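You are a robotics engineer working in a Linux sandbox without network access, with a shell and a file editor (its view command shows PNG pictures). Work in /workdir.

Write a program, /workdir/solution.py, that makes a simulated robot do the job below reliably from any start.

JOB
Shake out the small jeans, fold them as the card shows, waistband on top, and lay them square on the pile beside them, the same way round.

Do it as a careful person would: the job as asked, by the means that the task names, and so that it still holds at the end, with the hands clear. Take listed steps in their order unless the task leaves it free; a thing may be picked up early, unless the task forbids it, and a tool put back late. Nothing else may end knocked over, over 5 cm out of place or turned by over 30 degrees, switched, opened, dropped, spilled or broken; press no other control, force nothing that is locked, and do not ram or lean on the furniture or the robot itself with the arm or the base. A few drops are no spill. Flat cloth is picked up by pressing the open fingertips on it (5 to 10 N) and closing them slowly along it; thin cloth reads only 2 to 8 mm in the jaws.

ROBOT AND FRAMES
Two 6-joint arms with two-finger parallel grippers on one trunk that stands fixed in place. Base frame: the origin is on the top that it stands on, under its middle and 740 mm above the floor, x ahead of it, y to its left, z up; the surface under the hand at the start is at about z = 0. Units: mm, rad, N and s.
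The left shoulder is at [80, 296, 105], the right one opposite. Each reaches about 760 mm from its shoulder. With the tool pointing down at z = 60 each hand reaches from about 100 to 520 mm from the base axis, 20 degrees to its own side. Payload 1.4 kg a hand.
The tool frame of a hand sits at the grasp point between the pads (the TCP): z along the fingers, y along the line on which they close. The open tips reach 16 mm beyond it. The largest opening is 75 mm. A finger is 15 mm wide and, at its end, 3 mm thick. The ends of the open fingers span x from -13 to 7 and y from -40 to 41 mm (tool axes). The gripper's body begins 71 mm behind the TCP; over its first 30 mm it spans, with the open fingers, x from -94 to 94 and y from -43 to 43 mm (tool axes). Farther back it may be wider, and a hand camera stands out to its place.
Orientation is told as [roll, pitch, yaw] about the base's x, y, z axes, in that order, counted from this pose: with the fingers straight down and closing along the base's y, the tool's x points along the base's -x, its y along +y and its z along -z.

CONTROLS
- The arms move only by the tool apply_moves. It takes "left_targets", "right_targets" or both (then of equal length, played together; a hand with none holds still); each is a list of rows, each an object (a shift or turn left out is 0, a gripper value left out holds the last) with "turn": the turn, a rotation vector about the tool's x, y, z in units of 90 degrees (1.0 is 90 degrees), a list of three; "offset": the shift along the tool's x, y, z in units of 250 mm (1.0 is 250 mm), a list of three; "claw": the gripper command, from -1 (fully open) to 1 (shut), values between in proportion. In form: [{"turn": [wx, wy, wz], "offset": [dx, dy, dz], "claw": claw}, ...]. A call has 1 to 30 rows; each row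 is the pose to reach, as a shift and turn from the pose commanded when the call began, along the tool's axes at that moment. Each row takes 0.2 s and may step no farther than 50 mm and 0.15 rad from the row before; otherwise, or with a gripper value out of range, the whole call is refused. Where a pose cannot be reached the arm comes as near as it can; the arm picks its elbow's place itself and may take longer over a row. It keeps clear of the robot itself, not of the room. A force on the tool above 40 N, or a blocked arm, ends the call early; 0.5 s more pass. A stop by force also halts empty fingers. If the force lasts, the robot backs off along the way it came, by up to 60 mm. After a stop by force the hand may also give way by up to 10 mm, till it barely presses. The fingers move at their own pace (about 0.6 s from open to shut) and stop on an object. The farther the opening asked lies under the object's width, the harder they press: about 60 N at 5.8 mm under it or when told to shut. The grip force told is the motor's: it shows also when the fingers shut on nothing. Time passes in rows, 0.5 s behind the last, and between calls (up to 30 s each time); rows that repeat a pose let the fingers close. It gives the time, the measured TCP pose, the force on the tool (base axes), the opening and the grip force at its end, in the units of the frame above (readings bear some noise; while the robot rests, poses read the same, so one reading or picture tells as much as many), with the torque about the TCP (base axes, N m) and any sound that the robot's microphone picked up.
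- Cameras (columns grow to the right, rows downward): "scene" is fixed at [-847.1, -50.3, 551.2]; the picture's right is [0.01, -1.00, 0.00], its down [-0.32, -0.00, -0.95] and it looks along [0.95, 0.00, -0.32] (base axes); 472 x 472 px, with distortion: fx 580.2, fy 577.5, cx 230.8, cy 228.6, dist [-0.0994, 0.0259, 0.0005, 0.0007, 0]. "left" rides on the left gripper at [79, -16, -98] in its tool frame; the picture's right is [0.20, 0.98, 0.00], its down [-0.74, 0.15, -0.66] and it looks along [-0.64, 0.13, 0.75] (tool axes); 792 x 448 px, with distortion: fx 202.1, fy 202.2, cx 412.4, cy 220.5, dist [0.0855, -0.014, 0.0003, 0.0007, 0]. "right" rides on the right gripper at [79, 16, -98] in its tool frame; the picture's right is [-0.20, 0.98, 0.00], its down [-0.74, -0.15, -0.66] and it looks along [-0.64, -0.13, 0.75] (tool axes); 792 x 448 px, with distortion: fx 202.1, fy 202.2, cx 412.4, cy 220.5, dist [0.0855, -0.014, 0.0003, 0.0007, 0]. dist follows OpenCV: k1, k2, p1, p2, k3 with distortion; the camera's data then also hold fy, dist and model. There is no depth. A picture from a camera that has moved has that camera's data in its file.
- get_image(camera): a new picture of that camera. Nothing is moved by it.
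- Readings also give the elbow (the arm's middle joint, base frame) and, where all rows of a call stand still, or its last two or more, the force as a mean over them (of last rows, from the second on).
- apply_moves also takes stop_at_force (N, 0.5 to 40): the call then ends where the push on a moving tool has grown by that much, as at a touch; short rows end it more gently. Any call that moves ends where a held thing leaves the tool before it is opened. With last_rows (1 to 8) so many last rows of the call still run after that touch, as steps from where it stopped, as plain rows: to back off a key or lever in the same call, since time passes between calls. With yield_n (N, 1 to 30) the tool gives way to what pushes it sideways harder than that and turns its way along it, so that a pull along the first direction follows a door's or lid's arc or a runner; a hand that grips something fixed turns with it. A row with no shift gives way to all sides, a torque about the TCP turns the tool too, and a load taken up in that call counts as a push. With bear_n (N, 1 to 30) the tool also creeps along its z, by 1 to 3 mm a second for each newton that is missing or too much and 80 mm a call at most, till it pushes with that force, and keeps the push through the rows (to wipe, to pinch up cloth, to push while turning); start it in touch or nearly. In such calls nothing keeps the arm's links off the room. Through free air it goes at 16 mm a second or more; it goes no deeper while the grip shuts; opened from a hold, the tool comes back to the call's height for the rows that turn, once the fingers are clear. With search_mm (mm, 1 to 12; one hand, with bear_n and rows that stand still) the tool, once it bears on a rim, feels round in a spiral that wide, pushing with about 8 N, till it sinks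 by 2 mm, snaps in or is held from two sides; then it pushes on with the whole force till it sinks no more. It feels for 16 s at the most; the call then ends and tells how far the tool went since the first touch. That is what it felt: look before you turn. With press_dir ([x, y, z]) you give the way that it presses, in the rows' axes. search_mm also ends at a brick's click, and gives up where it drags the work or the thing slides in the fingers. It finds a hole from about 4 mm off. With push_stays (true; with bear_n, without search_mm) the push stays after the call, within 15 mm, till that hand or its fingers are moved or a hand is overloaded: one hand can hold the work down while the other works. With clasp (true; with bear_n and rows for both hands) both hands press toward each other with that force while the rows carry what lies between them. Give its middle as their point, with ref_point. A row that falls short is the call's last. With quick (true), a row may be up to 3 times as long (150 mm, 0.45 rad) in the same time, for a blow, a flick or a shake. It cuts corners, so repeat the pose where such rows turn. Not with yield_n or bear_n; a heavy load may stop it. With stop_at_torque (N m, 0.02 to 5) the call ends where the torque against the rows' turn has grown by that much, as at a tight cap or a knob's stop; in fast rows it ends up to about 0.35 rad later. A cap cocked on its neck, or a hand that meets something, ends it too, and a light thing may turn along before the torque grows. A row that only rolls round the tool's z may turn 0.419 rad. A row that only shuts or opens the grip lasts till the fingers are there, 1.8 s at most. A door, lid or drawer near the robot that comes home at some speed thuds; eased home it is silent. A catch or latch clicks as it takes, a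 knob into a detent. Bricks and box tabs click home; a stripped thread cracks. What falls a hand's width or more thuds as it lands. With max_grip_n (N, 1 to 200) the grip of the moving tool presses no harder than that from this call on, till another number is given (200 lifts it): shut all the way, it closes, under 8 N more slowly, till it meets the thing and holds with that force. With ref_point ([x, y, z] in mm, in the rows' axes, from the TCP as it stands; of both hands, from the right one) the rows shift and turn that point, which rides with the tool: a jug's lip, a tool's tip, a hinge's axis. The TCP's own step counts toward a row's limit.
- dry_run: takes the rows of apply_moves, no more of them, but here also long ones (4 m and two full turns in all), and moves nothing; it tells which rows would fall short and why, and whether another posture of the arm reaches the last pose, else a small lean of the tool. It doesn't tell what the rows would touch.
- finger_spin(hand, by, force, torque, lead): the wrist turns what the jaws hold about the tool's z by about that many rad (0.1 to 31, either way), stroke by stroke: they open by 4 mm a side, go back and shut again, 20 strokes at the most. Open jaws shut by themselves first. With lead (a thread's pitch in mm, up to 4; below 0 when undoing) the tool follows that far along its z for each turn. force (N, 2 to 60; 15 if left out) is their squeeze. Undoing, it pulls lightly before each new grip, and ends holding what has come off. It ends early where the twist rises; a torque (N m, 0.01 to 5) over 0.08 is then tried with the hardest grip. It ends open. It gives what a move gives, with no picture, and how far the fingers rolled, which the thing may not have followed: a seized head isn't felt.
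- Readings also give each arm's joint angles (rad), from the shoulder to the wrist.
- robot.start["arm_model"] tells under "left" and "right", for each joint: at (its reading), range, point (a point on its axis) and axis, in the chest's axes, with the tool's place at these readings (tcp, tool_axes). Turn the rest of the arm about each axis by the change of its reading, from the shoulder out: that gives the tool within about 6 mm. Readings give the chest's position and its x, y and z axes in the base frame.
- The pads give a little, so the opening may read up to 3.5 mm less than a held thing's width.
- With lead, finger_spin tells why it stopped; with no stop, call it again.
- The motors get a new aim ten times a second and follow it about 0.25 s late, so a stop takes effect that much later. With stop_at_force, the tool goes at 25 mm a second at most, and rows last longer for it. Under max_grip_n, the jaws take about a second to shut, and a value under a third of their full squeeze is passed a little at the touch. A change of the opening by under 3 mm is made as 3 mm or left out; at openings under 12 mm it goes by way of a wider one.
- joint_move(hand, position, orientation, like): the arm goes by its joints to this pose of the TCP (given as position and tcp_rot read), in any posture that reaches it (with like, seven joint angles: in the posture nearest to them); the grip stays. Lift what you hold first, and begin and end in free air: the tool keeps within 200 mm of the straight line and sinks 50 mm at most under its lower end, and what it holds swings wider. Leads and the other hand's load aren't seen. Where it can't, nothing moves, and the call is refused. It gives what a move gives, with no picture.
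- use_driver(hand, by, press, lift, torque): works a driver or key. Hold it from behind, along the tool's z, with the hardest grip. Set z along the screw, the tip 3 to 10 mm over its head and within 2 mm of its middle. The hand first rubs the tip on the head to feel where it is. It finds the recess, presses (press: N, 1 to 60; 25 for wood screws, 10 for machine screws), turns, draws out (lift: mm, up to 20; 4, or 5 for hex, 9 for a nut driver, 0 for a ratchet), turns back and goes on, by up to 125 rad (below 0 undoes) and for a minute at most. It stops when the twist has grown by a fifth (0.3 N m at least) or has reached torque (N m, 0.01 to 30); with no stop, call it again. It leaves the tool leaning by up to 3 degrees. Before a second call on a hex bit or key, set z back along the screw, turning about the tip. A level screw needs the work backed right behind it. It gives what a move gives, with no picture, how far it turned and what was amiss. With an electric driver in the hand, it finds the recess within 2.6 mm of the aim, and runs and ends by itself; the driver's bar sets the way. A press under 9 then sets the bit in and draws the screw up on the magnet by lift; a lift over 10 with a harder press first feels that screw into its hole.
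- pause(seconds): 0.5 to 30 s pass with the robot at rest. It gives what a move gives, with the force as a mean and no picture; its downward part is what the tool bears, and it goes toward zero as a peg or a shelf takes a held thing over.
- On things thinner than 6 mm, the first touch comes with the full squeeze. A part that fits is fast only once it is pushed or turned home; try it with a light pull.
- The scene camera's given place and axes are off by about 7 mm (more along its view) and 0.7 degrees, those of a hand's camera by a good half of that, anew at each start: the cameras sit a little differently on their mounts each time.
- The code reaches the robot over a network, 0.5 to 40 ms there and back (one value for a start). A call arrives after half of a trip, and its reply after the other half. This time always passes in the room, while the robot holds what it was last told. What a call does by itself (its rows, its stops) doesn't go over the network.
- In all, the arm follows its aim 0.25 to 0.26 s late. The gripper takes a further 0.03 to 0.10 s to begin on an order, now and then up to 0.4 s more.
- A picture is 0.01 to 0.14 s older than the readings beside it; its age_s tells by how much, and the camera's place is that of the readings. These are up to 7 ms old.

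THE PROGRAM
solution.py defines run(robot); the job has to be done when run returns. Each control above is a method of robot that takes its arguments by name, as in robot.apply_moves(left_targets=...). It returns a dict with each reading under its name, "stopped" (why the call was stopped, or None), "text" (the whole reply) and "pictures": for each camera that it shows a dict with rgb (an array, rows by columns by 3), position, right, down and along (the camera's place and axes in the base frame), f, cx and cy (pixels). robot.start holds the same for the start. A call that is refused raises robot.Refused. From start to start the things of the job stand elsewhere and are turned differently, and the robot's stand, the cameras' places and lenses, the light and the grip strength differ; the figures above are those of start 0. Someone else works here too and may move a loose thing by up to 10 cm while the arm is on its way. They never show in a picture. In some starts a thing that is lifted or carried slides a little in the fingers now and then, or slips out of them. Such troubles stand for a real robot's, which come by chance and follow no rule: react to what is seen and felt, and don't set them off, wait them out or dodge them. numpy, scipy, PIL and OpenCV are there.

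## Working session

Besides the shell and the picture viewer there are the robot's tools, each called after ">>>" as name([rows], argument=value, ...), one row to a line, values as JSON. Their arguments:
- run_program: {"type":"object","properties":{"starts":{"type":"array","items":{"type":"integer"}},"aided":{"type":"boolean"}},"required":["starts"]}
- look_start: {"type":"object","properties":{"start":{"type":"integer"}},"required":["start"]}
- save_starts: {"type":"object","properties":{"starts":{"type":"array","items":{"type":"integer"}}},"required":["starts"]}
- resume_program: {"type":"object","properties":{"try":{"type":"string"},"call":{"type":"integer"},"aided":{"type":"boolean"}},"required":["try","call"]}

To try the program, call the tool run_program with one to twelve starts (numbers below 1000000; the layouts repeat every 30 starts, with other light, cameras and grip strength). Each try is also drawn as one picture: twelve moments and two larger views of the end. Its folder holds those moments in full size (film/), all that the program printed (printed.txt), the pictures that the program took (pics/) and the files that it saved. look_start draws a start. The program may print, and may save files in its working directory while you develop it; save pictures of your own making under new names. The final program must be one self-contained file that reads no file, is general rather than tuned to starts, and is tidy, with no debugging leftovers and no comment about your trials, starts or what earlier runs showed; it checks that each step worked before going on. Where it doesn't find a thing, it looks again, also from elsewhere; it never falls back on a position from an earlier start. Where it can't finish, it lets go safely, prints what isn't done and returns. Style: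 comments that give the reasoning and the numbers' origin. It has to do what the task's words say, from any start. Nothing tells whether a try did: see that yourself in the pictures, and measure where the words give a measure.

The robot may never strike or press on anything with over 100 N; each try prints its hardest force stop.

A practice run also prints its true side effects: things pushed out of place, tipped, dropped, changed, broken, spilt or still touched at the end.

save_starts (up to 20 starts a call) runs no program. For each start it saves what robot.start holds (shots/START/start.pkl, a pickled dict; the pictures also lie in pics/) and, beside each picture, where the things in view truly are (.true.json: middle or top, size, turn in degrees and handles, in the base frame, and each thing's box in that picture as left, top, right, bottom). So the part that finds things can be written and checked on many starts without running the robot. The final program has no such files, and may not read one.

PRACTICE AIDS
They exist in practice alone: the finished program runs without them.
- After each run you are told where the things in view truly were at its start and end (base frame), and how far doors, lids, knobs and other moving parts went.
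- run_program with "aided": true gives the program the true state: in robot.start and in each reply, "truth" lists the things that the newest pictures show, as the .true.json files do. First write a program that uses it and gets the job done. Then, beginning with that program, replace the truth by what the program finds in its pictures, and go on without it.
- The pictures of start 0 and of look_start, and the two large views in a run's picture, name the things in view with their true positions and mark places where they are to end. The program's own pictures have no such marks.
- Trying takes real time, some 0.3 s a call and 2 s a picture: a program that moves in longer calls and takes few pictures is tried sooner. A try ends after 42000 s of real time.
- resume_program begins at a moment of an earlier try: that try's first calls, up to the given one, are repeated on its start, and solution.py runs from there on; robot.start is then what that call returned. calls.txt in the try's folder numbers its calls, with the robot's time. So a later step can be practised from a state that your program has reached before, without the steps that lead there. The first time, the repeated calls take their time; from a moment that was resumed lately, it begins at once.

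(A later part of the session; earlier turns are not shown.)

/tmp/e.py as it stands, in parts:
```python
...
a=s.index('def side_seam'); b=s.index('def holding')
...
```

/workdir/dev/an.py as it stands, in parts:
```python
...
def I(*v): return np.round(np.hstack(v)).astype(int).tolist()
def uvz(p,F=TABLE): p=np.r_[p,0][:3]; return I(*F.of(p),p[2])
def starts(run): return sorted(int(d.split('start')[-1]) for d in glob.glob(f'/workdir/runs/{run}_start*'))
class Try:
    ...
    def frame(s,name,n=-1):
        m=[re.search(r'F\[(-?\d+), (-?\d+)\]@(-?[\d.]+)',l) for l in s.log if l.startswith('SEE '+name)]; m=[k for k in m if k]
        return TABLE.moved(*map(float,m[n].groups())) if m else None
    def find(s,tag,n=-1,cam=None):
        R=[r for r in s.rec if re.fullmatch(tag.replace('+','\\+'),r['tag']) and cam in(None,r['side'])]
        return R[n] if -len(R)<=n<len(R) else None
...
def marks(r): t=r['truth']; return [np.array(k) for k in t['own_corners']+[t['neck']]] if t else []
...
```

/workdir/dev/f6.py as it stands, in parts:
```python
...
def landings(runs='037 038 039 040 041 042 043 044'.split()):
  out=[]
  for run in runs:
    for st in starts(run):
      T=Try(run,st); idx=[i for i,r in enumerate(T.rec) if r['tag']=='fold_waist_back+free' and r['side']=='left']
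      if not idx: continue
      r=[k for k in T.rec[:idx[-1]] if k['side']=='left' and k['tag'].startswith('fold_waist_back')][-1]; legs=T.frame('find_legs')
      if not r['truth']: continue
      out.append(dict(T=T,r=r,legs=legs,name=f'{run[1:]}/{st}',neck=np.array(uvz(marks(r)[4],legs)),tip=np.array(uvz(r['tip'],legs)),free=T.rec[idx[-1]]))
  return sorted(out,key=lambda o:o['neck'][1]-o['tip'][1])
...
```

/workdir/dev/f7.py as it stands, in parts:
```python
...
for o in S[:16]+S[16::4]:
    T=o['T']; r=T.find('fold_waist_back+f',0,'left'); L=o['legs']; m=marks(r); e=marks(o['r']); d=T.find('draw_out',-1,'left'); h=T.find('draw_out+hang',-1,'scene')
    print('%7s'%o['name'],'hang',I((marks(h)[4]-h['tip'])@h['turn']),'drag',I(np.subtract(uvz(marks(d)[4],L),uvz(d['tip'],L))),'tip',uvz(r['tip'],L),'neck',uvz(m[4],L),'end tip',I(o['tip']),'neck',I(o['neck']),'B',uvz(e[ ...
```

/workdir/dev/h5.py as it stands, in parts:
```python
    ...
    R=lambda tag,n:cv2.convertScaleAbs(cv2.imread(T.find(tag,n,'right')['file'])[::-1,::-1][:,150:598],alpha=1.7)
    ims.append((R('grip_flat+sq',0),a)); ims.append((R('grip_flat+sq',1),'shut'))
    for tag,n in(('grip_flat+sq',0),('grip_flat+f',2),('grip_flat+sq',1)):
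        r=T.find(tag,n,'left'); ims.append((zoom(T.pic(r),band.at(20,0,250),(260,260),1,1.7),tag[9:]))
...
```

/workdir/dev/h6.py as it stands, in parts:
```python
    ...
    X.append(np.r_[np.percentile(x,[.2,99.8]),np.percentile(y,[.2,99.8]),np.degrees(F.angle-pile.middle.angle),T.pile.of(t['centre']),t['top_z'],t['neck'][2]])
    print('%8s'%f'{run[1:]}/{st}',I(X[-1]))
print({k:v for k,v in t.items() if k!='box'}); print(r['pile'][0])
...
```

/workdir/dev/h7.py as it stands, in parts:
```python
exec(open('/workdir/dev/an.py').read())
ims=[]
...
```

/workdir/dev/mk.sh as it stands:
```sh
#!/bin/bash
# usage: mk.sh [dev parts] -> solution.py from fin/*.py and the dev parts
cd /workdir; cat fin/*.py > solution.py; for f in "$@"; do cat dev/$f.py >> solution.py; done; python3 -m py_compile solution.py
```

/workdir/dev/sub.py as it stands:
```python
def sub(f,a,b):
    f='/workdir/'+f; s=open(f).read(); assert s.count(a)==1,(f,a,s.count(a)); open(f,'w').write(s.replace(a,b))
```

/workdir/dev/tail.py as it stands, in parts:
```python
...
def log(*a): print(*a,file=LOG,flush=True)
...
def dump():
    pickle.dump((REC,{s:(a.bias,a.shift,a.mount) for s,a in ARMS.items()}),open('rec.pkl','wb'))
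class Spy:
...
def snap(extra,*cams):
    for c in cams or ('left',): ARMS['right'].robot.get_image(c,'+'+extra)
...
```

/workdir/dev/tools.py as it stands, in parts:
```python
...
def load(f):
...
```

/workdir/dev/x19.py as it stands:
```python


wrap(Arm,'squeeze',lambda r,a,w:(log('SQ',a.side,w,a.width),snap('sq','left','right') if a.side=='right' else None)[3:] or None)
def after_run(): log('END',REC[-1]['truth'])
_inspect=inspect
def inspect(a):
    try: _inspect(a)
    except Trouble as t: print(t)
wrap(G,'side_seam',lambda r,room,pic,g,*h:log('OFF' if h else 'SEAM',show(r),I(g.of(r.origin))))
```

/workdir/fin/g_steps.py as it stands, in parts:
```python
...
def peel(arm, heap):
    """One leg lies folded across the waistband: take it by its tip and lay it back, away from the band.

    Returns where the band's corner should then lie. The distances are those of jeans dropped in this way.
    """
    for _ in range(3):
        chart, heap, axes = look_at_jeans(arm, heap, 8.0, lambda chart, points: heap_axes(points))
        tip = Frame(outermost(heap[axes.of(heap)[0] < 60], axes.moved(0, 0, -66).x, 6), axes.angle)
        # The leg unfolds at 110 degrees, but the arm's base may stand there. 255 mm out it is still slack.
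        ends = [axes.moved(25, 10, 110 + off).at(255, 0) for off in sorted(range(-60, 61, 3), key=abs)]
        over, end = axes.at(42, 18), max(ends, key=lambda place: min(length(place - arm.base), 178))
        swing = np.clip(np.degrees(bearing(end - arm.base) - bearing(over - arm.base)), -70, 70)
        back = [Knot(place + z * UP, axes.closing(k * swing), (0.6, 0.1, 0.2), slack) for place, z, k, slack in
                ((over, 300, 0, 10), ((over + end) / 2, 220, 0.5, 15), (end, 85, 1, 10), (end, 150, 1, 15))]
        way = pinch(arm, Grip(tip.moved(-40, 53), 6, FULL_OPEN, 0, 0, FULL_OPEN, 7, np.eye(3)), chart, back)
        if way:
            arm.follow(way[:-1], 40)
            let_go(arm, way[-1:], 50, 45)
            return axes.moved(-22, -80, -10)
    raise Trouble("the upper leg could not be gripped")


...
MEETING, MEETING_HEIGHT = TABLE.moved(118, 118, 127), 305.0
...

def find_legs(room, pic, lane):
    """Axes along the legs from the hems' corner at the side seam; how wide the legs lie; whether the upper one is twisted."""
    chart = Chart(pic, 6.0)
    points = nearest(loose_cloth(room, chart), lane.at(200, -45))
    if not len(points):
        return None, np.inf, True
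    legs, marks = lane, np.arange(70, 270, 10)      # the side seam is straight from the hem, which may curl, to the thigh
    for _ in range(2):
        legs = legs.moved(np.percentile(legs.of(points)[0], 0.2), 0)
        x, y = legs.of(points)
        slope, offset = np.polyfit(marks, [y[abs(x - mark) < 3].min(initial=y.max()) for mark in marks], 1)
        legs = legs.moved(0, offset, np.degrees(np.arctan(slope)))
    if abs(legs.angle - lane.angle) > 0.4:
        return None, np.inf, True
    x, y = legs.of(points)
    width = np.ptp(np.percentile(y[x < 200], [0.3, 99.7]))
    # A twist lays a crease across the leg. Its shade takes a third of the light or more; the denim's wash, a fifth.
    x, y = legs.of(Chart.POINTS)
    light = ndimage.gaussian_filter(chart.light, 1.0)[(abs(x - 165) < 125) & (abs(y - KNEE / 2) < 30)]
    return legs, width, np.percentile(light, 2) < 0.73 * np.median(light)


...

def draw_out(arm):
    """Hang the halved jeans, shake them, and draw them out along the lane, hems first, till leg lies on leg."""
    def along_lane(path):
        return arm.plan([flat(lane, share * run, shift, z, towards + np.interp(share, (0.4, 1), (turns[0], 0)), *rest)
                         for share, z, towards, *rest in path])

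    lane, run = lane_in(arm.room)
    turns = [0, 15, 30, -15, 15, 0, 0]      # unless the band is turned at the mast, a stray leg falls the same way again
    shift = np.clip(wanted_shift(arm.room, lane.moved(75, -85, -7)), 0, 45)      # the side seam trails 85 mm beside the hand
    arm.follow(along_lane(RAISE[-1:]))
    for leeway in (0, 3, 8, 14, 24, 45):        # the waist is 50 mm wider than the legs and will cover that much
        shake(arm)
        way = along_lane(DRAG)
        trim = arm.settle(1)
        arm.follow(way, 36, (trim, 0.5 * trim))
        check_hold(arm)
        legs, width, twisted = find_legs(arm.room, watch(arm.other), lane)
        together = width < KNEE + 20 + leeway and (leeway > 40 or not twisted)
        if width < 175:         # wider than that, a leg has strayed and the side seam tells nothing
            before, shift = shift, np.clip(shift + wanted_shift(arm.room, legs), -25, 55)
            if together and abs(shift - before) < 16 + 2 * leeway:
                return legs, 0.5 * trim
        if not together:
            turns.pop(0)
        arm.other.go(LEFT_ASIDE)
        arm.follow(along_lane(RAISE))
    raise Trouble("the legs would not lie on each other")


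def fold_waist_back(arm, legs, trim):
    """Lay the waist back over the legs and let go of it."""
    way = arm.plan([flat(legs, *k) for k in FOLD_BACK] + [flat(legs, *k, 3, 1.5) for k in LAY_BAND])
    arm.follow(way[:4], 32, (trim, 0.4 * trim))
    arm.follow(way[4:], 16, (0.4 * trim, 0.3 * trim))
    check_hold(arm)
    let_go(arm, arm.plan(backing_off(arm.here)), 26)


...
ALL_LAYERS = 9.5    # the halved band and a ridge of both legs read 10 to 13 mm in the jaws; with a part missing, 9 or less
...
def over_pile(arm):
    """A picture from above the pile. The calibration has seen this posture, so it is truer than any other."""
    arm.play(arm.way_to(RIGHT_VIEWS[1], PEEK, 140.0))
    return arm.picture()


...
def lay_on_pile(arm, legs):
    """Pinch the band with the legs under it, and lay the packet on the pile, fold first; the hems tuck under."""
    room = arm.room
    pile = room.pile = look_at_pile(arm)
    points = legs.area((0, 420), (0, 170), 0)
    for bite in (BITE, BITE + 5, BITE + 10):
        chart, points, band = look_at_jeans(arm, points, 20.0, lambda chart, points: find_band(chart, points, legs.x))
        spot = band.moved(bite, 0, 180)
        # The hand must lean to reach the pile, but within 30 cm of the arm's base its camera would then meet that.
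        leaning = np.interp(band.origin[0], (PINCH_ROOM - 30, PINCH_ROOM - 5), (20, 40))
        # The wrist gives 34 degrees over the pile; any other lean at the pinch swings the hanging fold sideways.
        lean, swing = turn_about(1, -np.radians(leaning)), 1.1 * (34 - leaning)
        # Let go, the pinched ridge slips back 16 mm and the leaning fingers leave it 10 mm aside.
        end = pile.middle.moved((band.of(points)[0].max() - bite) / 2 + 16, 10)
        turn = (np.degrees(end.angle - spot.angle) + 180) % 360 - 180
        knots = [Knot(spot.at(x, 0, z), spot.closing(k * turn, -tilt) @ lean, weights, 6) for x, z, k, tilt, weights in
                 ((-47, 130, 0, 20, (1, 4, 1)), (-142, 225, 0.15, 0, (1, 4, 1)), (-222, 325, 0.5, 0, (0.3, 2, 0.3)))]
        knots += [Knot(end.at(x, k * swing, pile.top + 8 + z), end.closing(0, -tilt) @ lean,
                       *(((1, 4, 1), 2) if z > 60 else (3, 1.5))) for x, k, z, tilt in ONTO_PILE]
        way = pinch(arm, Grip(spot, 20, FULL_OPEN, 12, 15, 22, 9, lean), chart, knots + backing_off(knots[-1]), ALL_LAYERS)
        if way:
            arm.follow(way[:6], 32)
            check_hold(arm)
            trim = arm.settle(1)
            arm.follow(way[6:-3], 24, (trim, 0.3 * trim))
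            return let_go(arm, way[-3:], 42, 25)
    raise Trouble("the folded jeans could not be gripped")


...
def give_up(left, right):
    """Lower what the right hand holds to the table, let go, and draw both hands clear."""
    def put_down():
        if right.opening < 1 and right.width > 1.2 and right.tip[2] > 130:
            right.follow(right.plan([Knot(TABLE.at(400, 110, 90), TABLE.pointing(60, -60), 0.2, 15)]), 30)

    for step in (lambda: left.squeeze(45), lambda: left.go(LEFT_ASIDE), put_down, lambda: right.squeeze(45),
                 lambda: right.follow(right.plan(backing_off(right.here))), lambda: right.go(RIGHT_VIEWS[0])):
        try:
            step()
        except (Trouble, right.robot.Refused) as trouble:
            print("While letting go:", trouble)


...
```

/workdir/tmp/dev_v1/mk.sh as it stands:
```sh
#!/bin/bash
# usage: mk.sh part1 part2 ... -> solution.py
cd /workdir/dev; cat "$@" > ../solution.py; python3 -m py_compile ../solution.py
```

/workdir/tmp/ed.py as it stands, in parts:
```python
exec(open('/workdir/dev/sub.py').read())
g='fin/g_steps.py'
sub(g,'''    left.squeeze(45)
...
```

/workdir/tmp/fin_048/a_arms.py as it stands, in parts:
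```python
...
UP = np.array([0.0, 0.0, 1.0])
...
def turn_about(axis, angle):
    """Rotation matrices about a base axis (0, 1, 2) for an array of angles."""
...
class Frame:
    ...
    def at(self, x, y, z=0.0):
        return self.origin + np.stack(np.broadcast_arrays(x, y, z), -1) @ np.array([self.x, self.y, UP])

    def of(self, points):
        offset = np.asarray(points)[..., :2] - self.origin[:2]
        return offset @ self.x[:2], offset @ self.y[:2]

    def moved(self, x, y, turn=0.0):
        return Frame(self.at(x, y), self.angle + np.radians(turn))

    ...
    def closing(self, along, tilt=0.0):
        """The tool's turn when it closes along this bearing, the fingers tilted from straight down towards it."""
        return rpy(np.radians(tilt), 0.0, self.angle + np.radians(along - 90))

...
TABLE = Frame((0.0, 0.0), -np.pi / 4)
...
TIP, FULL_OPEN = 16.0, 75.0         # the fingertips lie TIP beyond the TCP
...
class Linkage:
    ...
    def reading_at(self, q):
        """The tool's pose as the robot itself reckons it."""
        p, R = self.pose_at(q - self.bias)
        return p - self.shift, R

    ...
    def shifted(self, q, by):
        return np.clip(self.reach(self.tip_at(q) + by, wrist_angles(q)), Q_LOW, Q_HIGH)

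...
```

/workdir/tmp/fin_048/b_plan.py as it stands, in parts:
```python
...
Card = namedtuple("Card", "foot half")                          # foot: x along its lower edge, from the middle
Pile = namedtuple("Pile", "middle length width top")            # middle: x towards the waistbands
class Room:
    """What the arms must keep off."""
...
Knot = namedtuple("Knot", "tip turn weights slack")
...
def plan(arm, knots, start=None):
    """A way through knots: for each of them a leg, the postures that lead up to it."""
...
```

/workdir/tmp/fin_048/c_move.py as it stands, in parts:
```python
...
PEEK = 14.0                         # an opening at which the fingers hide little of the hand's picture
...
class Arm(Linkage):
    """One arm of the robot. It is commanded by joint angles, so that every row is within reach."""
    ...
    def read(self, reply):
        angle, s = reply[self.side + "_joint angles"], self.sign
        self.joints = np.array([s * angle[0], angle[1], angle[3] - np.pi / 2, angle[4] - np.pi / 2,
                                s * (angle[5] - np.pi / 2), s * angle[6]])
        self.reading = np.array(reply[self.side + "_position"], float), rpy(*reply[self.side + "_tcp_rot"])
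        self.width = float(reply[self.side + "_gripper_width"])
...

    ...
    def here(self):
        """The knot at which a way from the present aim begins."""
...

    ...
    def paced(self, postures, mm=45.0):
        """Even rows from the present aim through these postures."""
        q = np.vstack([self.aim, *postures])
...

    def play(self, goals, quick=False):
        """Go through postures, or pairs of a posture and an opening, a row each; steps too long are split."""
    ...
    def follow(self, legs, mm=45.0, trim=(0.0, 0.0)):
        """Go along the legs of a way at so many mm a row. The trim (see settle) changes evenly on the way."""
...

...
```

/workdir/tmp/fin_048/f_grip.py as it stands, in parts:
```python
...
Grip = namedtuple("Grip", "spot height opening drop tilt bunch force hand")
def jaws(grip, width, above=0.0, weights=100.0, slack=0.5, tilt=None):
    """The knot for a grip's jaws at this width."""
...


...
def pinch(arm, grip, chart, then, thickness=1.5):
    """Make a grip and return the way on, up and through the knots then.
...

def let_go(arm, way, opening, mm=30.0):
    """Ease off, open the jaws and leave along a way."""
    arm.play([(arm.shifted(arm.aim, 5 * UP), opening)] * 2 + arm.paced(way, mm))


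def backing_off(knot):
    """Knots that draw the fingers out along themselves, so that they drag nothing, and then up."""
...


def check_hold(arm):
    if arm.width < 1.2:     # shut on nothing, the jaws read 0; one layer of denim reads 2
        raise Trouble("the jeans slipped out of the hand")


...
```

```bash
cd /workdir; python3 - <<'E'
exec(open('dev/sub.py').read())
f='fin/g_steps.py'
sub(f,"""        way = pinch(arm, Grip(spot, 20, FULL_OPEN, 12, 15, 22, 9, lean), chart, knots + backing_off(knots[-1]), ALL_LAYERS)
""","""        # The band can wedge between half open jaws. The lower finger has the pile under it, so the upper one gives way.
        knots.append(knots[-1]._replace(tip=knots[-1].tip + 5 * UP - 16 * knots[-1].turn[:, 1]))
        way = pinch(arm, Grip(spot, 20, FULL_OPEN, 12, 15, 22, 9, lean), chart, knots + backing_off(knots[-1]), ALL_LAYERS)
""")
sub(f,"""            arm.follow(way[6:-3], 24, (trim, 0.3 * trim))
            return let_go(arm, way[-3:], 42, 25)
""","""            arm.follow(way[6:-4], 24, (trim, 0.3 * trim))
            return arm.play([(arm.shifted(arm.aim, 5 * UP), 42)] * 2 + [(way[-4][-1], FULL_OPEN)] * 3 + arm.paced(way[-3:], 25))
""")
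E
cat > dev/res.py <<'E'


def resumed(robot,run,st,opening=0.,err=(0,0,0)):
    rec,cal=pickle.load(open(f'/workdir/runs/{run}_start{st}/rec.pkl','rb')); spy=Spy(robot); spy.start=dict(robot.start,pictures={s:dict([r for r in rec if r['side']==s][0],rgb=np.zeros((448,792,3),np.uint8)) for s in('left','right')})
    room=Room(); L,R=Arm(spy,room,'left'),Arm(spy,room,'right'); L.other,R.other=R,L
    for a in(L,R): a.bias,a.shift,a.mount=cal[a.side]; a.read(robot.start)
    lines=open(f'/workdir/runs/{run}_start{st}/log.txt').read().split('\n')
    fr=lambda name:[TABLE.moved(*map(float,m.groups())) for m in [re.search(r'F\[(-?\d+), (-?\d+)\]@(-?[\d.]+)',l) for l in lines if l.startswith('SEE '+name)] if m]
    room.card=Card(fr('find_card')[0],230.); room.pile=Pile(fr('find_pile')[0],240,186,69)
    L.opening=PEEK; R.opening=opening; R.aim=R.shifted(R.joints,-TABLE.at(*err)); R.sent=R.reading_at(R.aim)
    return L,R,fr
E
cat > dev/x20.py <<'E'
WIDE=True
def run(robot):
    L,arm,fr=resumed(robot,'049',1500,0.,(0,-6,4))
    k=Knot(arm.here.tip,arm.room.pile.middle.closing(0,-60)@turn_about(1,-np.radians(40)),3,1.5)
    if WIDE:
        k=k._replace(tip=k.tip+5*UP-16*k.turn[:,1]); way=arm.plan([k]+backing_off(k))
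        arm.play([(arm.shifted(arm.aim, 5 * UP), 42)] * 2 + [(way[-4][-1], FULL_OPEN)] * 3)
    else:
        way=arm.plan(backing_off(k)); arm.play([(arm.shifted(arm.aim, 5 * UP), 42)] * 2)
    snap('open','right','left'); arm.play(arm.paced(way[-3:],25)); snap('free','right','left'); over_pile(arm); dump()
E
dev/mk.sh tail res x20
```

```text
(no output)
```

>>> resume_program(try="049_start1500", call=155, aided=true)

```text
start 1500: the program ran to its end; ended at 228 s after 8 calls; force stops 0; side effects: none; picture: runs/050_start1500/film.png
truly, at the start (base frame, mm): small jeans middle [211.0, -97.0, 19.0], its own corners (two of the hem, then the upper outer ends) [[241.0, -387.0, 9.0], [308.0, -116.0, 5.0], [297.0, -121.0, 8.0], [198.0, -57.0, 2.0]], the middle of its top edge [279.0, -27.0, 3.0], 39% lying open; folded small jeans middle [459.0, -445.0, 64.0], turned -45.0 degrees; folded small jeans middle [449.0, -448.0, 39.0], turned -44.0 degrees; folded small jeans middle [460.0, -445.0, 13.0], turned -46.0 degrees; jeans folding card middle [509.0, -61.0, 133.0], turned -51.0 degrees
truly, at the end (base frame, mm): small jeans middle [470.0, -442.0, 93.0], its own corners (two of the hem, then the upper outer ends) [[388.0, -437.0, 84.0], [391.0, -473.0, 79.0], [507.0, -332.0, 121.0], [528.0, -347.0, 97.0]], the middle of its top edge [599.0, -403.0, 95.0], 22% lying open; folded small jeans middle [459.0, -445.0, 64.0], turned -45.0 degrees; folded small jeans middle [449.0, -448.0, 39.0], turned -44.0 degrees; folded small jeans middle [460.0, -445.0, 13.0], turned -46.0 degrees; jeans folding card middle [509.0, -61.0, 133.0], turned -51.0 degrees
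```

```bash
cd /workdir; cat runs/050_start1500/log.txt | cut -c1-220; sed -i 's/^WIDE=True/WIDE=False/' dev/x20.py; dev/mk.sh tail res x20
```

```text
  plan run gap [21] tip [0, 0, 0, 0, 0] turn ['1/2/2', '10/11/15', '12/11/16', '19/12/23', '25/14/26']
  move run r 5 t 222.0 cpu 0.9 wall 1136 tip [636, 109, 118] err [1, 0, -3] F [0, 0, 0] w 75.0 
PIC 0 run+open right tip [636, 109, 118] w 75.0 [[583, -35, 84], [611, -58, 79], [593, 124, 121], [619, 128, 97], [709, 139, 96]] top 121.0
PIC 1 run+open left tip [636, 109, 118] w 75.0 [[583, -35, 84], [611, -58, 79], [593, 124, 121], [619, 128, 97], [709, 139, 95]] top 121.0
  move run r 6 t 223.8 cpu 0.0 wall 1142 tip [589, 158, 223] err [2, -1, -2] F [2, 2, 2] w 75.0 
PIC 2 run+free right tip [589, 158, 223] w 75.0 [[583, -35, 84], [611, -58, 79], [593, 124, 121], [619, 128, 97], [709, 139, 95]] top 121.0
PIC 3 run+free left tip [589, 158, 223] w 75.0 [[583, -35, 84], [611, -58, 79], [593, 124, 121], [619, 128, 97], [709, 139, 95]] top 121.0
  move run r 18 t 228.1 cpu 0.0 wall 1146 tip [731, 21, 354] err [0, 0, -4] F [-3, 3, -3] w 14.3 
PIC 4 run right tip [731, 21, 354] w 14.3 [[583, -35, 84], [611, -58, 79], [593, 124, 121], [619, 128, 97], [709, 139, 95]] top 121.0
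```

>>> resume_program(try="049_start1500", call=155, aided=true)

```text
start 1500: the program ran to its end; ended at 227 s after 8 calls; force stops 0; side effects: none; picture: runs/051_start1500/film.png
truly, at the start (base frame, mm): small jeans middle [211.0, -97.0, 19.0], its own corners (two of the hem, then the upper outer ends) [[241.0, -387.0, 9.0], [308.0, -116.0, 5.0], [297.0, -121.0, 8.0], [198.0, -57.0, 2.0]], the middle of its top edge [279.0, -27.0, 3.0], 39% lying open; folded small jeans middle [459.0, -445.0, 64.0], turned -45.0 degrees; folded small jeans middle [449.0, -448.0, 39.0], turned -44.0 degrees; folded small jeans middle [460.0, -445.0, 13.0], turned -46.0 degrees; jeans folding card middle [509.0, -61.0, 133.0], turned -51.0 degrees
truly, at the end (base frame, mm): small jeans middle [503.0, -355.0, 71.0], its own corners (two of the hem, then the upper outer ends) [[429.0, -349.0, 82.0], [435.0, -394.0, 78.0], [522.0, -255.0, 28.0], [523.0, -274.0, 4.0]], the middle of its top edge [618.0, -323.0, 11.0], 19% lying open; folded small jeans middle [459.0, -445.0, 64.0], turned -45.0 degrees; folded small jeans middle [449.0, -448.0, 39.0], turned -44.0 degrees; folded small jeans middle [460.0, -445.0, 13.0], turned -46.0 degrees; jeans folding card middle [509.0, -61.0, 133.0], turned -51.0 degrees
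```

```bash
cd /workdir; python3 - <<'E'
exec(open('dev/sub.py').read())
f='fin/g_steps.py'
sub(f,"""        # The band can wedge between half open jaws. The lower finger has the pile under it, so the upper one gives way.
        knots.append(knots[-1]._replace(tip=knots[-1].tip + 5 * UP - 16 * knots[-1].turn[:, 1]))
        way = pinch(arm, Grip(spot, 20, FULL_OPEN, 12, 15, 22, 9, lean), chart, knots + backing_off(knots[-1]), ALL_LAYERS)
""","""        way = pinch(arm, Grip(spot, 20, FULL_OPEN, 12, 15, 22, 9, lean), chart, knots + leaving(knots[-1], 42), ALL_LAYERS)
""")
sub(f,"""            return arm.play([(arm.shifted(arm.aim, 5 * UP), 42)] * 2 + [(way[-4][-1], FULL_OPEN)] * 3 + arm.paced(way[-3:], 25))
""","""            return let_go(arm, way[-4:], 42)
""")
sub(f,"    let_go(arm, arm.plan(backing_off(arm.here)), 26)\n","    let_go(arm, arm.plan(leaving(arm.here, 26)), 26)\n")
sub(f,"            let_go(arm, way[-1:], 50, 45)\n","            arm.play([(arm.aim, 50)] * 2 + arm.paced(way[-1:]))\n")
sub(f,"right.plan(backing_off(right.here))","right.plan(leaving(right.here))")
f='fin/f_grip.py'
s=open(f).read(); i=s.index('def let_go'); j=s.index('def check_hold')
s=s[:i]+'''def leaving(knot, opening=FULL_OPEN):
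    """Knots for let_go: the hand gives way upward, draws the fingers out along themselves so that they drag nothing, and rises."""
    _, across, along = knot.turn.T
    tip = knot.tip + across * np.sign(across[2]) * (FULL_OPEN - opening) / 2
    return [Knot(tip - back * along + up * UP, knot.turn, weights, slack)
            for back, up, weights, slack in ((0, 5, 3, 1.5), (20, 8, 3, 2), (75, 17, 3, 2), (75, 75, 0.3, 6))]


def let_go(arm, way, opening):
    """Open as far as there is room under the lower finger; then the upper one opens fully, or the cloth might wedge."""
    arm.play([(arm.shifted(arm.aim, 5 * UP), opening)] * 2 + [(way[0][-1], FULL_OPEN)] * 3)
    arm.follow(way[1:], 27)


'''+s[j:]
open(f,'w').write(s)
E
grep -n "backing_off" fin/*.py dev/tail.py dev/x19.py; dev/mk.sh tail x19; C=330 dev/dry.sh 0 8 15 2>&1 | grep -E "==|fold_waist|lay_on_pile|crash|Not done|reach|cpu" | head -40
```

```text
== 0
  plan fold_waist_back gap [7] tip [0, 0, 0, 0, 0, 0, 0, 0, 0] turn ['1/2/2', '26/30/33', '20/17/21', '9/5/10', '3/4/4', '4/7/6', '3/9/8', '3/8/8', '2/3/3']
  plan fold_waist_back gap [39] tip [0, 0, 0, 0, 0] turn ['1/2/2', '1/2/2', '1/2/3', '4/2/4', '5/8/9']
  plan lay_on_pile.pinch gap [15] tip [0, 0, 0, 0, 0, 0, 0, 0, 0, 0, 0, 0, 0, 0, 0, 0, 0, 0, 0] turn ['4/0/4', '0/0/0', '0/0/0', '1/0/1', '1/1/1', '3/3/3', '1/6/6', '12/3/12', '8/1/8', '1/1/1', '2/1/2', '2/1/1', '6/3/7', '9/8/12', '8/17/18', '8/13/15', '9/14/16', '16/16/22', '22/16/25']
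  move inspect r 11 t 220.7 cpu 0.0 wall 44 tip [732, 29, 346] err [0, 0, 0] F [0, 0, 0] w 14.0 
cpu 27.6
== 8
  plan fold_waist_back gap [16] tip [0, 0, 0, 0, 0, 0, 0, 0, 0] turn ['2/2/1', '13/8/15', '5/1/5', '0/1/1', '2/2/2', '5/4/5', '3/5/5', '3/4/4', '2/3/3']
  plan fold_waist_back gap [28] tip [0, 0, 0, 0, 0] turn ['1/2/2', '1/1/2', '1/2/2', '9/6/8', '9/9/13']
  plan lay_on_pile.pinch gap [25] tip [0, 0, 0, 0, 0, 0, 0, 0, 0, 0, 0, 0, 0, 0, 0, 0, 0, 0, 0] turn ['4/1/4', '0/0/0', '0/0/0', '1/0/1', '0/1/1', '3/3/3', '2/6/6', '12/3/11', '13/1/13', '5/1/5', '3/1/3', '6/1/6', '10/1/10', '13/3/13', '14/3/14', '14/1/14', '15/1/16', '21/2/21', '25/8/24']
  move inspect r 11 t 222.1 cpu 0.0 wall 50 tip [732, 29, 346] err [0, 0, 0] F [-1, 0, 0] w 14.0 
cpu 35.4
== 15
  plan fold_waist_back gap [8] tip [0, 0, 0, 0, 0, 0, 0, 0, 0] turn ['0/2/2', '18/17/21', '11/9/11', '2/1/2', '2/3/3', '5/6/6', '4/7/8', '5/7/8', '3/0/3']
  plan fold_waist_back gap [30] tip [0, 0, 0, 0, 0] turn ['1/2/2', '2/2/3', '1/3/3', '6/2/5', '8/7/10']
  plan lay_on_pile.pinch gap [15] tip [0, 0, 0, 0, 0, 0, 0, 0, 0, 0, 0, 0, 0, 0, 0, 0, 0, 0, 0] turn ['4/0/4', '0/0/0', '0/0/0', '1/0/1', '1/1/1', '3/3/3', '1/6/6', '10/3/10', '9/1/9', '1/1/1', '2/1/2', '1/1/1', '6/2/6', '10/5/11', '10/6/12', '10/5/11', '11/9/15', '15/21/25', '22/20/27']
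  move inspect r 11 t 218.7 cpu 0.0 wall 50 tip [732, 29, 346] err [0, 0, 0] F [0, 0, 0] w 14.0 
cpu 33.6
```

```bash
cd /workdir; cat > dev/h8.py <<'E'
exec(open('/workdir/dev/an.py').read())
X=[];Nn=[]
for run in sys.argv[1:]:
  for st in starts(run):
    T=Try(run,st); L=T.frame('find_legs'); r0=T.find('grip_flat+f',-4,'left'); r=T.find('grip_flat+sq',-1,'left'); e=T.find('fold_waist_back+free',0); f=T.find('fold_waist_back+f',1,'left'); f0=T.find('fold_waist_back+f',0,'left'); z=T.find('inspect',-1,'right'); d=T.find('draw_out',-1,'left')
    if not(e and z and r0): continue
    m0=[np.subtract(uvz(k,MEETING),uvz(r0['tip'],MEETING)) for k in marks(r0)[2:]]; m=[np.subtract(uvz(k,MEETING),uvz(r['tip'],MEETING)) for k in marks(r)[2:]]; me=[uvz(k,L) for k in marks(e)]
    X.append(np.r_[m0[0][0],m0[1][0],m[0][0],m[1][0],m[2][0],m[0][2],m[2][2],marks(f0)[4][2],uvz(f['tip'],L)[1],me[0][1],me[2][1],me[3][1],me[4][1],me[4][2],T.pile.of(marks(z)[4]),marks(z)[4][2],T.pile.of(marks(z)[2])]); Nn.append(f'{run[1:]}/{st}')
X=np.array(X); names='B0 A0 Bx Ax Nx Bz Nz f0Nz tipy hemAy By Ay Ny Nz eNx eNy eNz eBx eBy'.split()
print(' '*8+''.join('%6s'%n for n in names))
for i in np.argsort(X[:,10]): print('%8s'%Nn[i]+''.join('%6d'%v for v in I(X[i])))
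print('%8s'%'mean'+''.join('%6.1f'%v for v in X.mean(0))); print('%8s'%'sd'+''.join('%6.1f'%v for v in X.std(0))); print('%8s'%'r By'+''.join('%6.2f'%v for v in np.corrcoef(X.T)[10]))
E
python3 dev/h8.py 046 047 049
```

```text
            B0    A0    Bx    Ax    Nx    Bz    Nz  f0Nz  tipy hemAy    By    Ay    Ny    Nz   eNx   eNy   eNz   eBx   eBy
 49/1531   -10     4   -65   -46    40    40    61    64    85     8    23    33   128    26   131   -52   113   111    54
  47/165    -1    -2   -50   -48    39    46    39    55    81    33    31    29   125    35   123   -51   117   118    45
 49/1593    -2     7   -55   -38    62    59    55    44    87    57    31    40   144    11   128   -63    89   122    47
  49/797    -6     3   -55   -45    54    42    74    46    87     9    34    40   146    14   117   -66    89   110    41
 49/1500    -2    15   -49   -30    69    46    51    44    87     2    35    51   150    15   201   -37     8   192    80
 49/1475    -4    -5   -52   -47    63    45    37    53    87    17    36    36   149    15   112   -65    89   107    44
 47/1444     0    -5   -47   -47    50    46    42    72    84    49    36    33   147    25   115   -68    95   117    39
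  47/119    -7     8   -54   -37    55    55    55    53    88    16    36    50   150    16   120   -68    93   123    45
  46/134     2    -2   -46   -52    67    45    54    36    86    11    38    16   133    10   119   -61    89   118    32
  46/119    -2     7   -53   -43    59    60    61    39    88    12    41    47   151     9   103   -80    94   121    29
 49/1330     0     9   -49   -33    52    44    44    49    88    15    42    51   154    20   114   -73    93   110    40
  47/134     3    -2   -47   -48    67    49    47    38    86     5    43    29   147    17   116   -66    81   122    21
  49/221    -1     8   -51   -34    66    51    39    48    89     9    44    51   159    17   128   -67    94   112    43
  49/165     1     4   -49   -40    64    42    45    52    87    34    45    44   154    15   122   -68    87   115    34
  46/797    -1    -2   -47   -47    56    53    77    21    85     6    45    35   146     9   113   -69    94   116    28
 47/1475    -1    -8   -44   -38    62    46    41    45    87     2    45    35   145    18   100   -66   103    98    35
  47/797    -3     3   -46   -36    72    50    57    32    91     5    46    50   160    14   136   -69    91   128    42
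 46/1206     0    10   -44   -29    73    46    41    39    85     5    46    53   159    17   129   -71    91   124    37
  47/294     1     3   -43   -37    35    45    18    59    88    31    46    50   144    37   113   -57   123   113    40
  47/221    -1    -7   -51   -47    61    42    36    51    85    25    47    40   156     9   135   -62    81   121    39
 47/1403     6     2   -45   -16    69    49    41    60    88    15    47    47   154    27   117   -70   104   112    37
 46/1361     0    -3   -50   -43    63    46    35    57    86    20    48    46   159    14   122   -74    86   120    30
  46/691    -2    -7   -42   -47    47    44    36    54    88    28    48    41   155    22   123   -66    91   122    36
 46/1299     3    -1   -42   -37    68    47    41    51    86    15    48    43   154    12   131   -69    85   127    30
  46/221    -1    -8   -47   -63    60    48    59    25    86     5    50    31   112     8    97   -16    91   126    45
 49/1403     4     1   -41   -39    60    42    36    58    86    15    50    46   158    14   127   -74    88   125    29
  46/352     2    16   -46   -33    69    45    38    52    88    26    50    56   161    15   121   -70    90   119    37
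  46/126     0     5   -43   -31    67    48    48    39    86     0    50    51   156    15   128   -76    90   132    28
 49/1841    -2   -12   -50   -56    60    39    32    52    88    13    50    37   153     5   123   -65    79   115    29
 49/1779     2     2   -45   -36    67    44    56    44    88    10    50    51   159    16   112   -72    84   117    21
  47/287     2   -12   -42   -58    58    37    42    59    85     6    52    30   150     8   121   -62    80   120    25
 46/1330     6    -3   -38   -31    61    48    44    52    85    12    52    40   153    10   125   -76    83   124    19
   47/86    -4    -6   -42   -35    64    45    37    44    87     7    53    51   161    16   107   -69    88   104    29
   47/48     0    10   -45   -35    62    52    56    31    90     9    55    59   151     6   112   -35    79   120    52
 46/1020     6     5   -35   -35    68    49    43    37    86    12    57    49   161    15   112   -77    87   116    17
   49/48     7     6   -35   -31    72    46    51    29    92    22    62    63   144     4   104   -45    86   106    28
    mean  -0.1   1.2 -46.8 -40.2  60.6  46.7  46.4  46.8  86.8  15.7  44.8  43.2 149.7  15.4 121.0 -63.7  89.0 119.5  36.3
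      sd   3.6   6.9   5.8   9.2   9.1   4.8  11.6  11.1   2.0  12.6   8.0   9.8  10.6   7.3  16.5  12.9  16.8  14.0  11.5
    r By  0.67 -0.13  0.83  0.20  0.47 -0.10 -0.27 -0.34  0.38 -0.25  1.00  0.46  0.43 -0.43 -0.30 -0.06 -0.11 -0.14 -0.57
```

>>> run_program(starts=[1872,1903,1934,1965,1996,2027,2058,2089,2120,2151,2182,2213], aided=true)

```text
start 1872: the program ran to its end; ended at 253 s after 170 calls; force stops 0; side effects: none; picture: runs/052_start1872/film.png
truly, at the start (base frame, mm): small jeans middle [217.0, -128.0, 19.0], its own corners (two of the hem, then the upper outer ends) [[225.0, -419.0, 10.0], [312.0, -153.0, 5.0], [301.0, -158.0, 8.0], [207.0, -86.0, 2.0]], the middle of its top edge [290.0, -63.0, 3.0], 39% lying open; folded small jeans middle [529.0, -516.0, 64.0], turned -45.0 degrees; folded small jeans middle [520.0, -519.0, 39.0], turned -44.0 degrees; folded small jeans middle [531.0, -516.0, 13.0], turned -46.0 degrees; jeans folding card middle [578.0, -46.0, 133.0], turned -45.0 degrees
truly, at the end (base frame, mm): small jeans middle [541.0, -519.0, 93.0], its own corners (two of the hem, then the upper outer ends) [[493.0, -551.0, 79.0], [484.0, -536.0, 79.0], [576.0, -411.0, 111.0], [562.0, -424.0, 101.0]], the middle of its top edge [657.0, -475.0, 103.0], 22% lying open; folded small jeans middle [529.0, -516.0, 64.0], turned -45.0 degrees; folded small jeans middle [520.0, -519.0, 39.0], turned -44.0 degrees; folded small jeans middle [531.0, -516.0, 13.0], turned -46.0 degrees

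start 1903: the program ran to its end; ended at 251 s after 165 calls; force stops 0; side effects: none; picture: runs/052_start1903/film.png
truly, at the start (base frame, mm): small jeans middle [258.0, -160.0, 19.0], its own corners (two of the hem, then the upper outer ends) [[134.0, -423.0, 10.0], [331.0, -225.0, 5.0], [319.0, -225.0, 8.0], [268.0, -118.0, 2.0]], the middle of its top edge [352.0, -135.0, 3.0], 39% lying open; folded small jeans middle [494.0, -481.0, 64.0], turned -45.0 degrees; folded small jeans middle [484.0, -484.0, 39.0], turned -44.0 degrees; folded small jeans middle [495.0, -481.0, 13.0], turned -46.0 degrees; jeans folding card middle [489.0, -9.0, 133.0], turned -38.0 degrees
truly, at the end (base frame, mm): small jeans middle [499.0, -469.0, 91.0], its own corners (two of the hem, then the upper outer ends) [[459.0, -470.0, 79.0], [454.0, -451.0, 85.0], [566.0, -370.0, 109.0], [537.0, -369.0, 104.0]], the middle of its top edge [630.0, -438.0, 80.0], 23% lying open; folded small jeans middle [494.0, -481.0, 64.0], turned -45.0 degrees; folded small jeans middle [484.0, -484.0, 39.0], turned -44.0 degrees; folded small jeans middle [495.0, -481.0, 13.0], turned -46.0 degrees; jeans folding card middle [489.0, -9.0, 133.0], turned -38.0 degrees

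start 1934: the program ran to its end; ended at 241 s after 160 calls; force stops 0; side effects: none; picture: runs/052_start1934/film.png
truly, at the start (base frame, mm): small jeans middle [220.0, -109.0, 19.0], its own corners (two of the hem, then the upper outer ends) [[117.0, -382.0, 10.0], [299.0, -169.0, 5.0], [286.0, -169.0, 8.0], [226.0, -67.0, 2.0]], the middle of its top edge [311.0, -77.0, 3.0], 39% lying open; folded small jeans middle [494.0, -481.0, 64.0], turned -45.0 degrees; folded small jeans middle [484.0, -484.0, 39.0], turned -44.0 degrees; folded small jeans middle [495.0, -481.0, 13.0], turned -46.0 degrees; jeans folding card middle [475.0, -13.0, 133.0], turned -44.0 degrees
truly, at the end (base frame, mm): small jeans middle [512.0, -475.0, 91.0], its own corners (two of the hem, then the upper outer ends) [[447.0, -479.0, 79.0], [451.0, -485.0, 83.0], [557.0, -371.0, 112.0], [545.0, -383.0, 99.0]], the middle of its top edge [637.0, -441.0, 85.0], 24% lying open; folded small jeans middle [494.0, -481.0, 64.0], turned -45.0 degrees; folded small jeans middle [484.0, -484.0, 39.0], turned -44.0 degrees; folded small jeans middle [495.0, -481.0, 13.0], turned -46.0 degrees; jeans folding card middle [475.0, -13.0, 133.0], turned -44.0 degrees

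start 1965: the program ran to its end; ended at 223 s after 148 calls; force stops 0; side effects: none; picture: runs/052_start1965/film.png
truly, at the start (base frame, mm): small jeans middle [214.0, -73.0, 19.0], its own corners (two of the hem, then the upper outer ends) [[195.0, -364.0, 10.0], [306.0, -107.0, 5.0], [295.0, -111.0, 8.0], [208.0, -31.0, 2.0]], the middle of its top edge [292.0, -16.0, 3.0], 39% lying open; folded small jeans middle [494.0, -481.0, 64.0], turned -45.0 degrees; folded small jeans middle [484.0, -484.0, 39.0], turned -44.0 degrees; folded small jeans middle [495.0, -481.0, 13.0], turned -46.0 degrees; jeans folding card middle [425.0, 17.0, 133.0], turned -55.0 degrees
truly, at the end (base frame, mm): small jeans middle [493.0, -469.0, 92.0], its own corners (two of the hem, then the upper outer ends) [[424.0, -477.0, 78.0], [416.0, -480.0, 80.0], [564.0, -378.0, 109.0], [551.0, -383.0, 102.0]], the middle of its top edge [629.0, -458.0, 90.0], 22% lying open; folded small jeans middle [494.0, -481.0, 64.0], turned -45.0 degrees; folded small jeans middle [484.0, -484.0, 39.0], turned -44.0 degrees; folded small jeans middle [495.0, -481.0, 13.0], turned -46.0 degrees; jeans folding card middle [435.0, 25.0, 133.0], turned -54.0 degrees

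start 1996: the program ran to its end; ended at 235 s after 152 calls; force stops 0; side effects: none; picture: runs/052_start1996/film.png
truly, at the start (base frame, mm): small jeans middle [243.0, -119.0, 19.0], its own corners (two of the hem, then the upper outer ends) [[185.0, -404.0, 10.0], [330.0, -165.0, 5.0], [318.0, -167.0, 8.0], [243.0, -76.0, 2.0]], the middle of its top edge [329.0, -72.0, 3.0], 40% lying open; folded small jeans middle [494.0, -481.0, 64.0], turned -45.0 degrees; folded small jeans middle [484.0, -484.0, 39.0], turned -44.0 degrees; folded small jeans middle [495.0, -481.0, 13.0], turned -46.0 degrees; jeans folding card middle [549.0, -51.0, 133.0], turned -50.0 degrees
truly, at the end (base frame, mm): small jeans middle [504.0, -478.0, 92.0], its own corners (two of the hem, then the upper outer ends) [[444.0, -480.0, 79.0], [466.0, -456.0, 84.0], [558.0, -373.0, 107.0], [535.0, -385.0, 100.0]], the middle of its top edge [635.0, -440.0, 88.0], 23% lying open; folded small jeans middle [494.0, -481.0, 64.0], turned -45.0 degrees; folded small jeans middle [484.0, -484.0, 39.0], turned -44.0 degrees; folded small jeans middle [495.0, -481.0, 13.0], turned -46.0 degrees

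start 2027: the program ran to its end; ended at 223 s after 153 calls; force stops 0; side effects: none; picture: runs/052_start2027/film.png
truly, at the start (base frame, mm): small jeans middle [213.0, -70.0, 19.0], its own corners (two of the hem, then the upper outer ends) [[182.0, -359.0, 10.0], [305.0, -108.0, 5.0], [293.0, -111.0, 8.0], [209.0, -27.0, 2.0]], the middle of its top edge [294.0, -16.0, 3.0], 39% lying open; folded small jeans middle [494.0, -481.0, 64.0], turned -45.0 degrees; folded small jeans middle [484.0, -484.0, 39.0], turned -44.0 degrees; folded small jeans middle [495.0, -481.0, 13.0], turned -46.0 degrees; jeans folding card middle [514.0, -49.0, 133.0], turned -52.0 degrees
truly, at the end (base frame, mm): small jeans middle [493.0, -468.0, 91.0], its own corners (two of the hem, then the upper outer ends) [[436.0, -477.0, 79.0], [430.0, -459.0, 79.0], [560.0, -381.0, 115.0], [541.0, -376.0, 108.0]], the middle of its top edge [625.0, -453.0, 81.0], 24% lying open; folded small jeans middle [494.0, -481.0, 64.0], turned -45.0 degrees; folded small jeans middle [484.0, -484.0, 39.0], turned -44.0 degrees; folded small jeans middle [495.0, -481.0, 13.0], turned -46.0 degrees; jeans folding card middle [514.0, -49.0, 133.0], turned -52.0 degrees

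start 2058: the program ran to its end; ended at 250 s after 162 calls; force stops 0; side effects: none; picture: runs/052_start2058/film.png
truly, at the start (base frame, mm): small jeans middle [207.0, -163.0, 19.0], its own corners (two of the hem, then the upper outer ends) [[234.0, -453.0, 10.0], [304.0, -182.0, 5.0], [293.0, -188.0, 8.0], [194.0, -122.0, 2.0]], the middle of its top edge [275.0, -94.0, 3.0], 39% lying open; folded small jeans middle [494.0, -481.0, 64.0], turned -45.0 degrees; folded small jeans middle [484.0, -484.0, 39.0], turned -44.0 degrees; folded small jeans middle [495.0, -481.0, 13.0], turned -46.0 degrees; jeans folding card middle [532.0, -3.0, 133.0], turned -45.0 degrees
truly, at the end (base frame, mm): small jeans middle [496.0, -461.0, 91.0], its own corners (two of the hem, then the upper outer ends) [[445.0, -461.0, 79.0], [449.0, -463.0, 85.0], [550.0, -365.0, 110.0], [527.0, -371.0, 107.0]], the middle of its top edge [623.0, -428.0, 84.0], 23% lying open; folded small jeans middle [494.0, -481.0, 64.0], turned -45.0 degrees; folded small jeans middle [484.0, -484.0, 39.0], turned -44.0 degrees; folded small jeans middle [495.0, -481.0, 13.0], turned -46.0 degrees; jeans folding card middle [532.0, -3.0, 133.0], turned -45.0 degrees

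start 2089: the program ran to its end; ended at 232 s after 154 calls; force stops 0; side effects: none; picture: runs/052_start2089/film.png
truly, at the start (base frame, mm): small jeans middle [221.0, -106.0, 19.0], its own corners (two of the hem, then the upper outer ends) [[202.0, -396.0, 10.0], [314.0, -140.0, 5.0], [302.0, -144.0, 8.0], [215.0, -63.0, 2.0]], the middle of its top edge [299.0, -48.0, 3.0], 39% lying open; folded small jeans middle [494.0, -481.0, 64.0], turned -45.0 degrees; folded small jeans middle [484.0, -484.0, 39.0], turned -44.0 degrees; jeans folding card middle [399.0, 42.0, 133.0], turned -39.0 degrees; folded small jeans middle [495.0, -481.0, 13.0], turned -46.0 degrees
truly, at the end (base frame, mm): small jeans middle [498.0, -468.0, 91.0], its own corners (two of the hem, then the upper outer ends) [[444.0, -475.0, 79.0], [445.0, -463.0, 81.0], [552.0, -364.0, 110.0], [542.0, -377.0, 99.0]], the middle of its top edge [629.0, -439.0, 94.0], 23% lying open; folded small jeans middle [494.0, -481.0, 64.0], turned -45.0 degrees; folded small jeans middle [484.0, -484.0, 39.0], turned -44.0 degrees; folded small jeans middle [495.0, -481.0, 13.0], turned -46.0 degrees; jeans folding card middle [399.0, 42.0, 133.0], turned -39.0 degrees

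start 2120: the program ran to its end; ended at 241 s after 159 calls; force stops 0; side effects: none; picture: runs/052_start2120/film.png
truly, at the start (base frame, mm): small jeans middle [297.0, -219.0, 19.0], its own corners (two of the hem, then the upper outer ends) [[271.0, -509.0, 10.0], [389.0, -256.0, 5.0], [377.0, -259.0, 8.0], [292.0, -177.0, 2.0]], the middle of its top edge [377.0, -164.0, 3.0], 39% lying open; jeans folding card middle [536.0, -94.0, 133.0], turned -43.0 degrees; folded small jeans middle [529.0, -516.0, 64.0], turned -45.0 degrees; folded small jeans middle [520.0, -519.0, 39.0], turned -44.0 degrees; folded small jeans middle [531.0, -516.0, 13.0], turned -46.0 degrees
truly, at the end (base frame, mm): small jeans middle [532.0, -513.0, 93.0], its own corners (two of the hem, then the upper outer ends) [[466.0, -531.0, 78.0], [451.0, -528.0, 79.0], [582.0, -404.0, 107.0], [587.0, -420.0, 97.0]], the middle of its top edge [660.0, -478.0, 94.0], 22% lying open; folded small jeans middle [529.0, -516.0, 64.0], turned -45.0 degrees; folded small jeans middle [520.0, -519.0, 39.0], turned -44.0 degrees; folded small jeans middle [531.0, -516.0, 13.0], turned -46.0 degrees

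start 2151: the program ran to its end; ended at 240 s after 157 calls; force stops 0; side effects: none; picture: runs/052_start2151/film.png
truly, at the start (base frame, mm): small jeans middle [201.0, -65.0, 19.0], its own corners (two of the hem, then the upper outer ends) [[181.0, -355.0, 9.0], [293.0, -100.0, 5.0], [282.0, -103.0, 8.0], [196.0, -22.0, 2.0]], the middle of its top edge [280.0, -8.0, 4.0], 39% lying open; folded small jeans middle [494.0, -481.0, 64.0], turned -45.0 degrees; jeans folding card middle [505.0, -97.0, 133.0], turned -45.0 degrees; folded small jeans middle [484.0, -484.0, 39.0], turned -44.0 degrees; folded small jeans middle [495.0, -481.0, 13.0], turned -46.0 degrees
truly, at the end (base frame, mm): small jeans middle [498.0, -472.0, 92.0], its own corners (two of the hem, then the upper outer ends) [[438.0, -475.0, 79.0], [426.0, -490.0, 79.0], [560.0, -376.0, 114.0], [553.0, -380.0, 103.0]], the middle of its top edge [634.0, -447.0, 92.0], 22% lying open; folded small jeans middle [494.0, -481.0, 64.0], turned -45.0 degrees; folded small jeans middle [484.0, -484.0, 39.0], turned -44.0 degrees; folded small jeans middle [495.0, -481.0, 13.0], turned -46.0 degrees

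start 2182: the program ran to its end; ended at 281 s after 181 calls; force stops 0; side effects: none; picture: runs/052_start2182/film.png
truly, at the start (base frame, mm): small jeans middle [228.0, -111.0, 19.0], its own corners (two of the hem, then the upper outer ends) [[234.0, -402.0, 10.0], [323.0, -138.0, 5.0], [312.0, -142.0, 8.0], [219.0, -70.0, 2.0]], the middle of its top edge [301.0, -47.0, 3.0], 39% lying open; folded small jeans middle [494.0, -481.0, 64.0], turned -45.0 degrees; folded small jeans middle [484.0, -484.0, 39.0], turned -44.0 degrees; jeans folding card middle [532.0, -91.0, 133.0], turned -49.0 degrees; folded small jeans middle [495.0, -481.0, 13.0], turned -46.0 degrees
truly, at the end (base frame, mm): small jeans middle [502.0, -478.0, 92.0], its own corners (two of the hem, then the upper outer ends) [[439.0, -490.0, 84.0], [446.0, -504.0, 80.0], [536.0, -371.0, 114.0], [549.0, -383.0, 98.0]], the middle of its top edge [623.0, -448.0, 113.0], 22% lying open; folded small jeans middle [494.0, -481.0, 64.0], turned -45.0 degrees; folded small jeans middle [484.0, -484.0, 39.0], turned -44.0 degrees; folded small jeans middle [495.0, -481.0, 13.0], turned -46.0 degrees

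start 2213: the program ran to its end; ended at 256 s after 166 calls; force stops 0; side effects: none; picture: runs/052_start2213/film.png
truly, at the start (base frame, mm): small jeans middle [217.0, -116.0, 19.0], its own corners (two of the hem, then the upper outer ends) [[184.0, -405.0, 10.0], [308.0, -154.0, 5.0], [296.0, -157.0, 8.0], [213.0, -73.0, 2.0]], the middle of its top edge [298.0, -62.0, 3.0], 39% lying open; folded small jeans middle [494.0, -481.0, 64.0], turned -45.0 degrees; folded small jeans middle [484.0, -484.0, 39.0], turned -44.0 degrees; jeans folding card middle [556.0, -111.0, 133.0], turned -32.0 degrees; folded small jeans middle [495.0, -481.0, 13.0], turned -46.0 degrees
truly, at the end (base frame, mm): small jeans middle [494.0, -482.0, 92.0], its own corners (two of the hem, then the upper outer ends) [[420.0, -482.0, 79.0], [425.0, -493.0, 80.0], [551.0, -386.0, 112.0], [540.0, -392.0, 102.0]], the middle of its top edge [625.0, -460.0, 88.0], 23% lying open; folded small jeans middle [494.0, -481.0, 64.0], turned -45.0 degrees; folded small jeans middle [484.0, -484.0, 39.0], turned -44.0 degrees; folded small jeans middle [495.0, -481.0, 13.0], turned -46.0 degrees
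```

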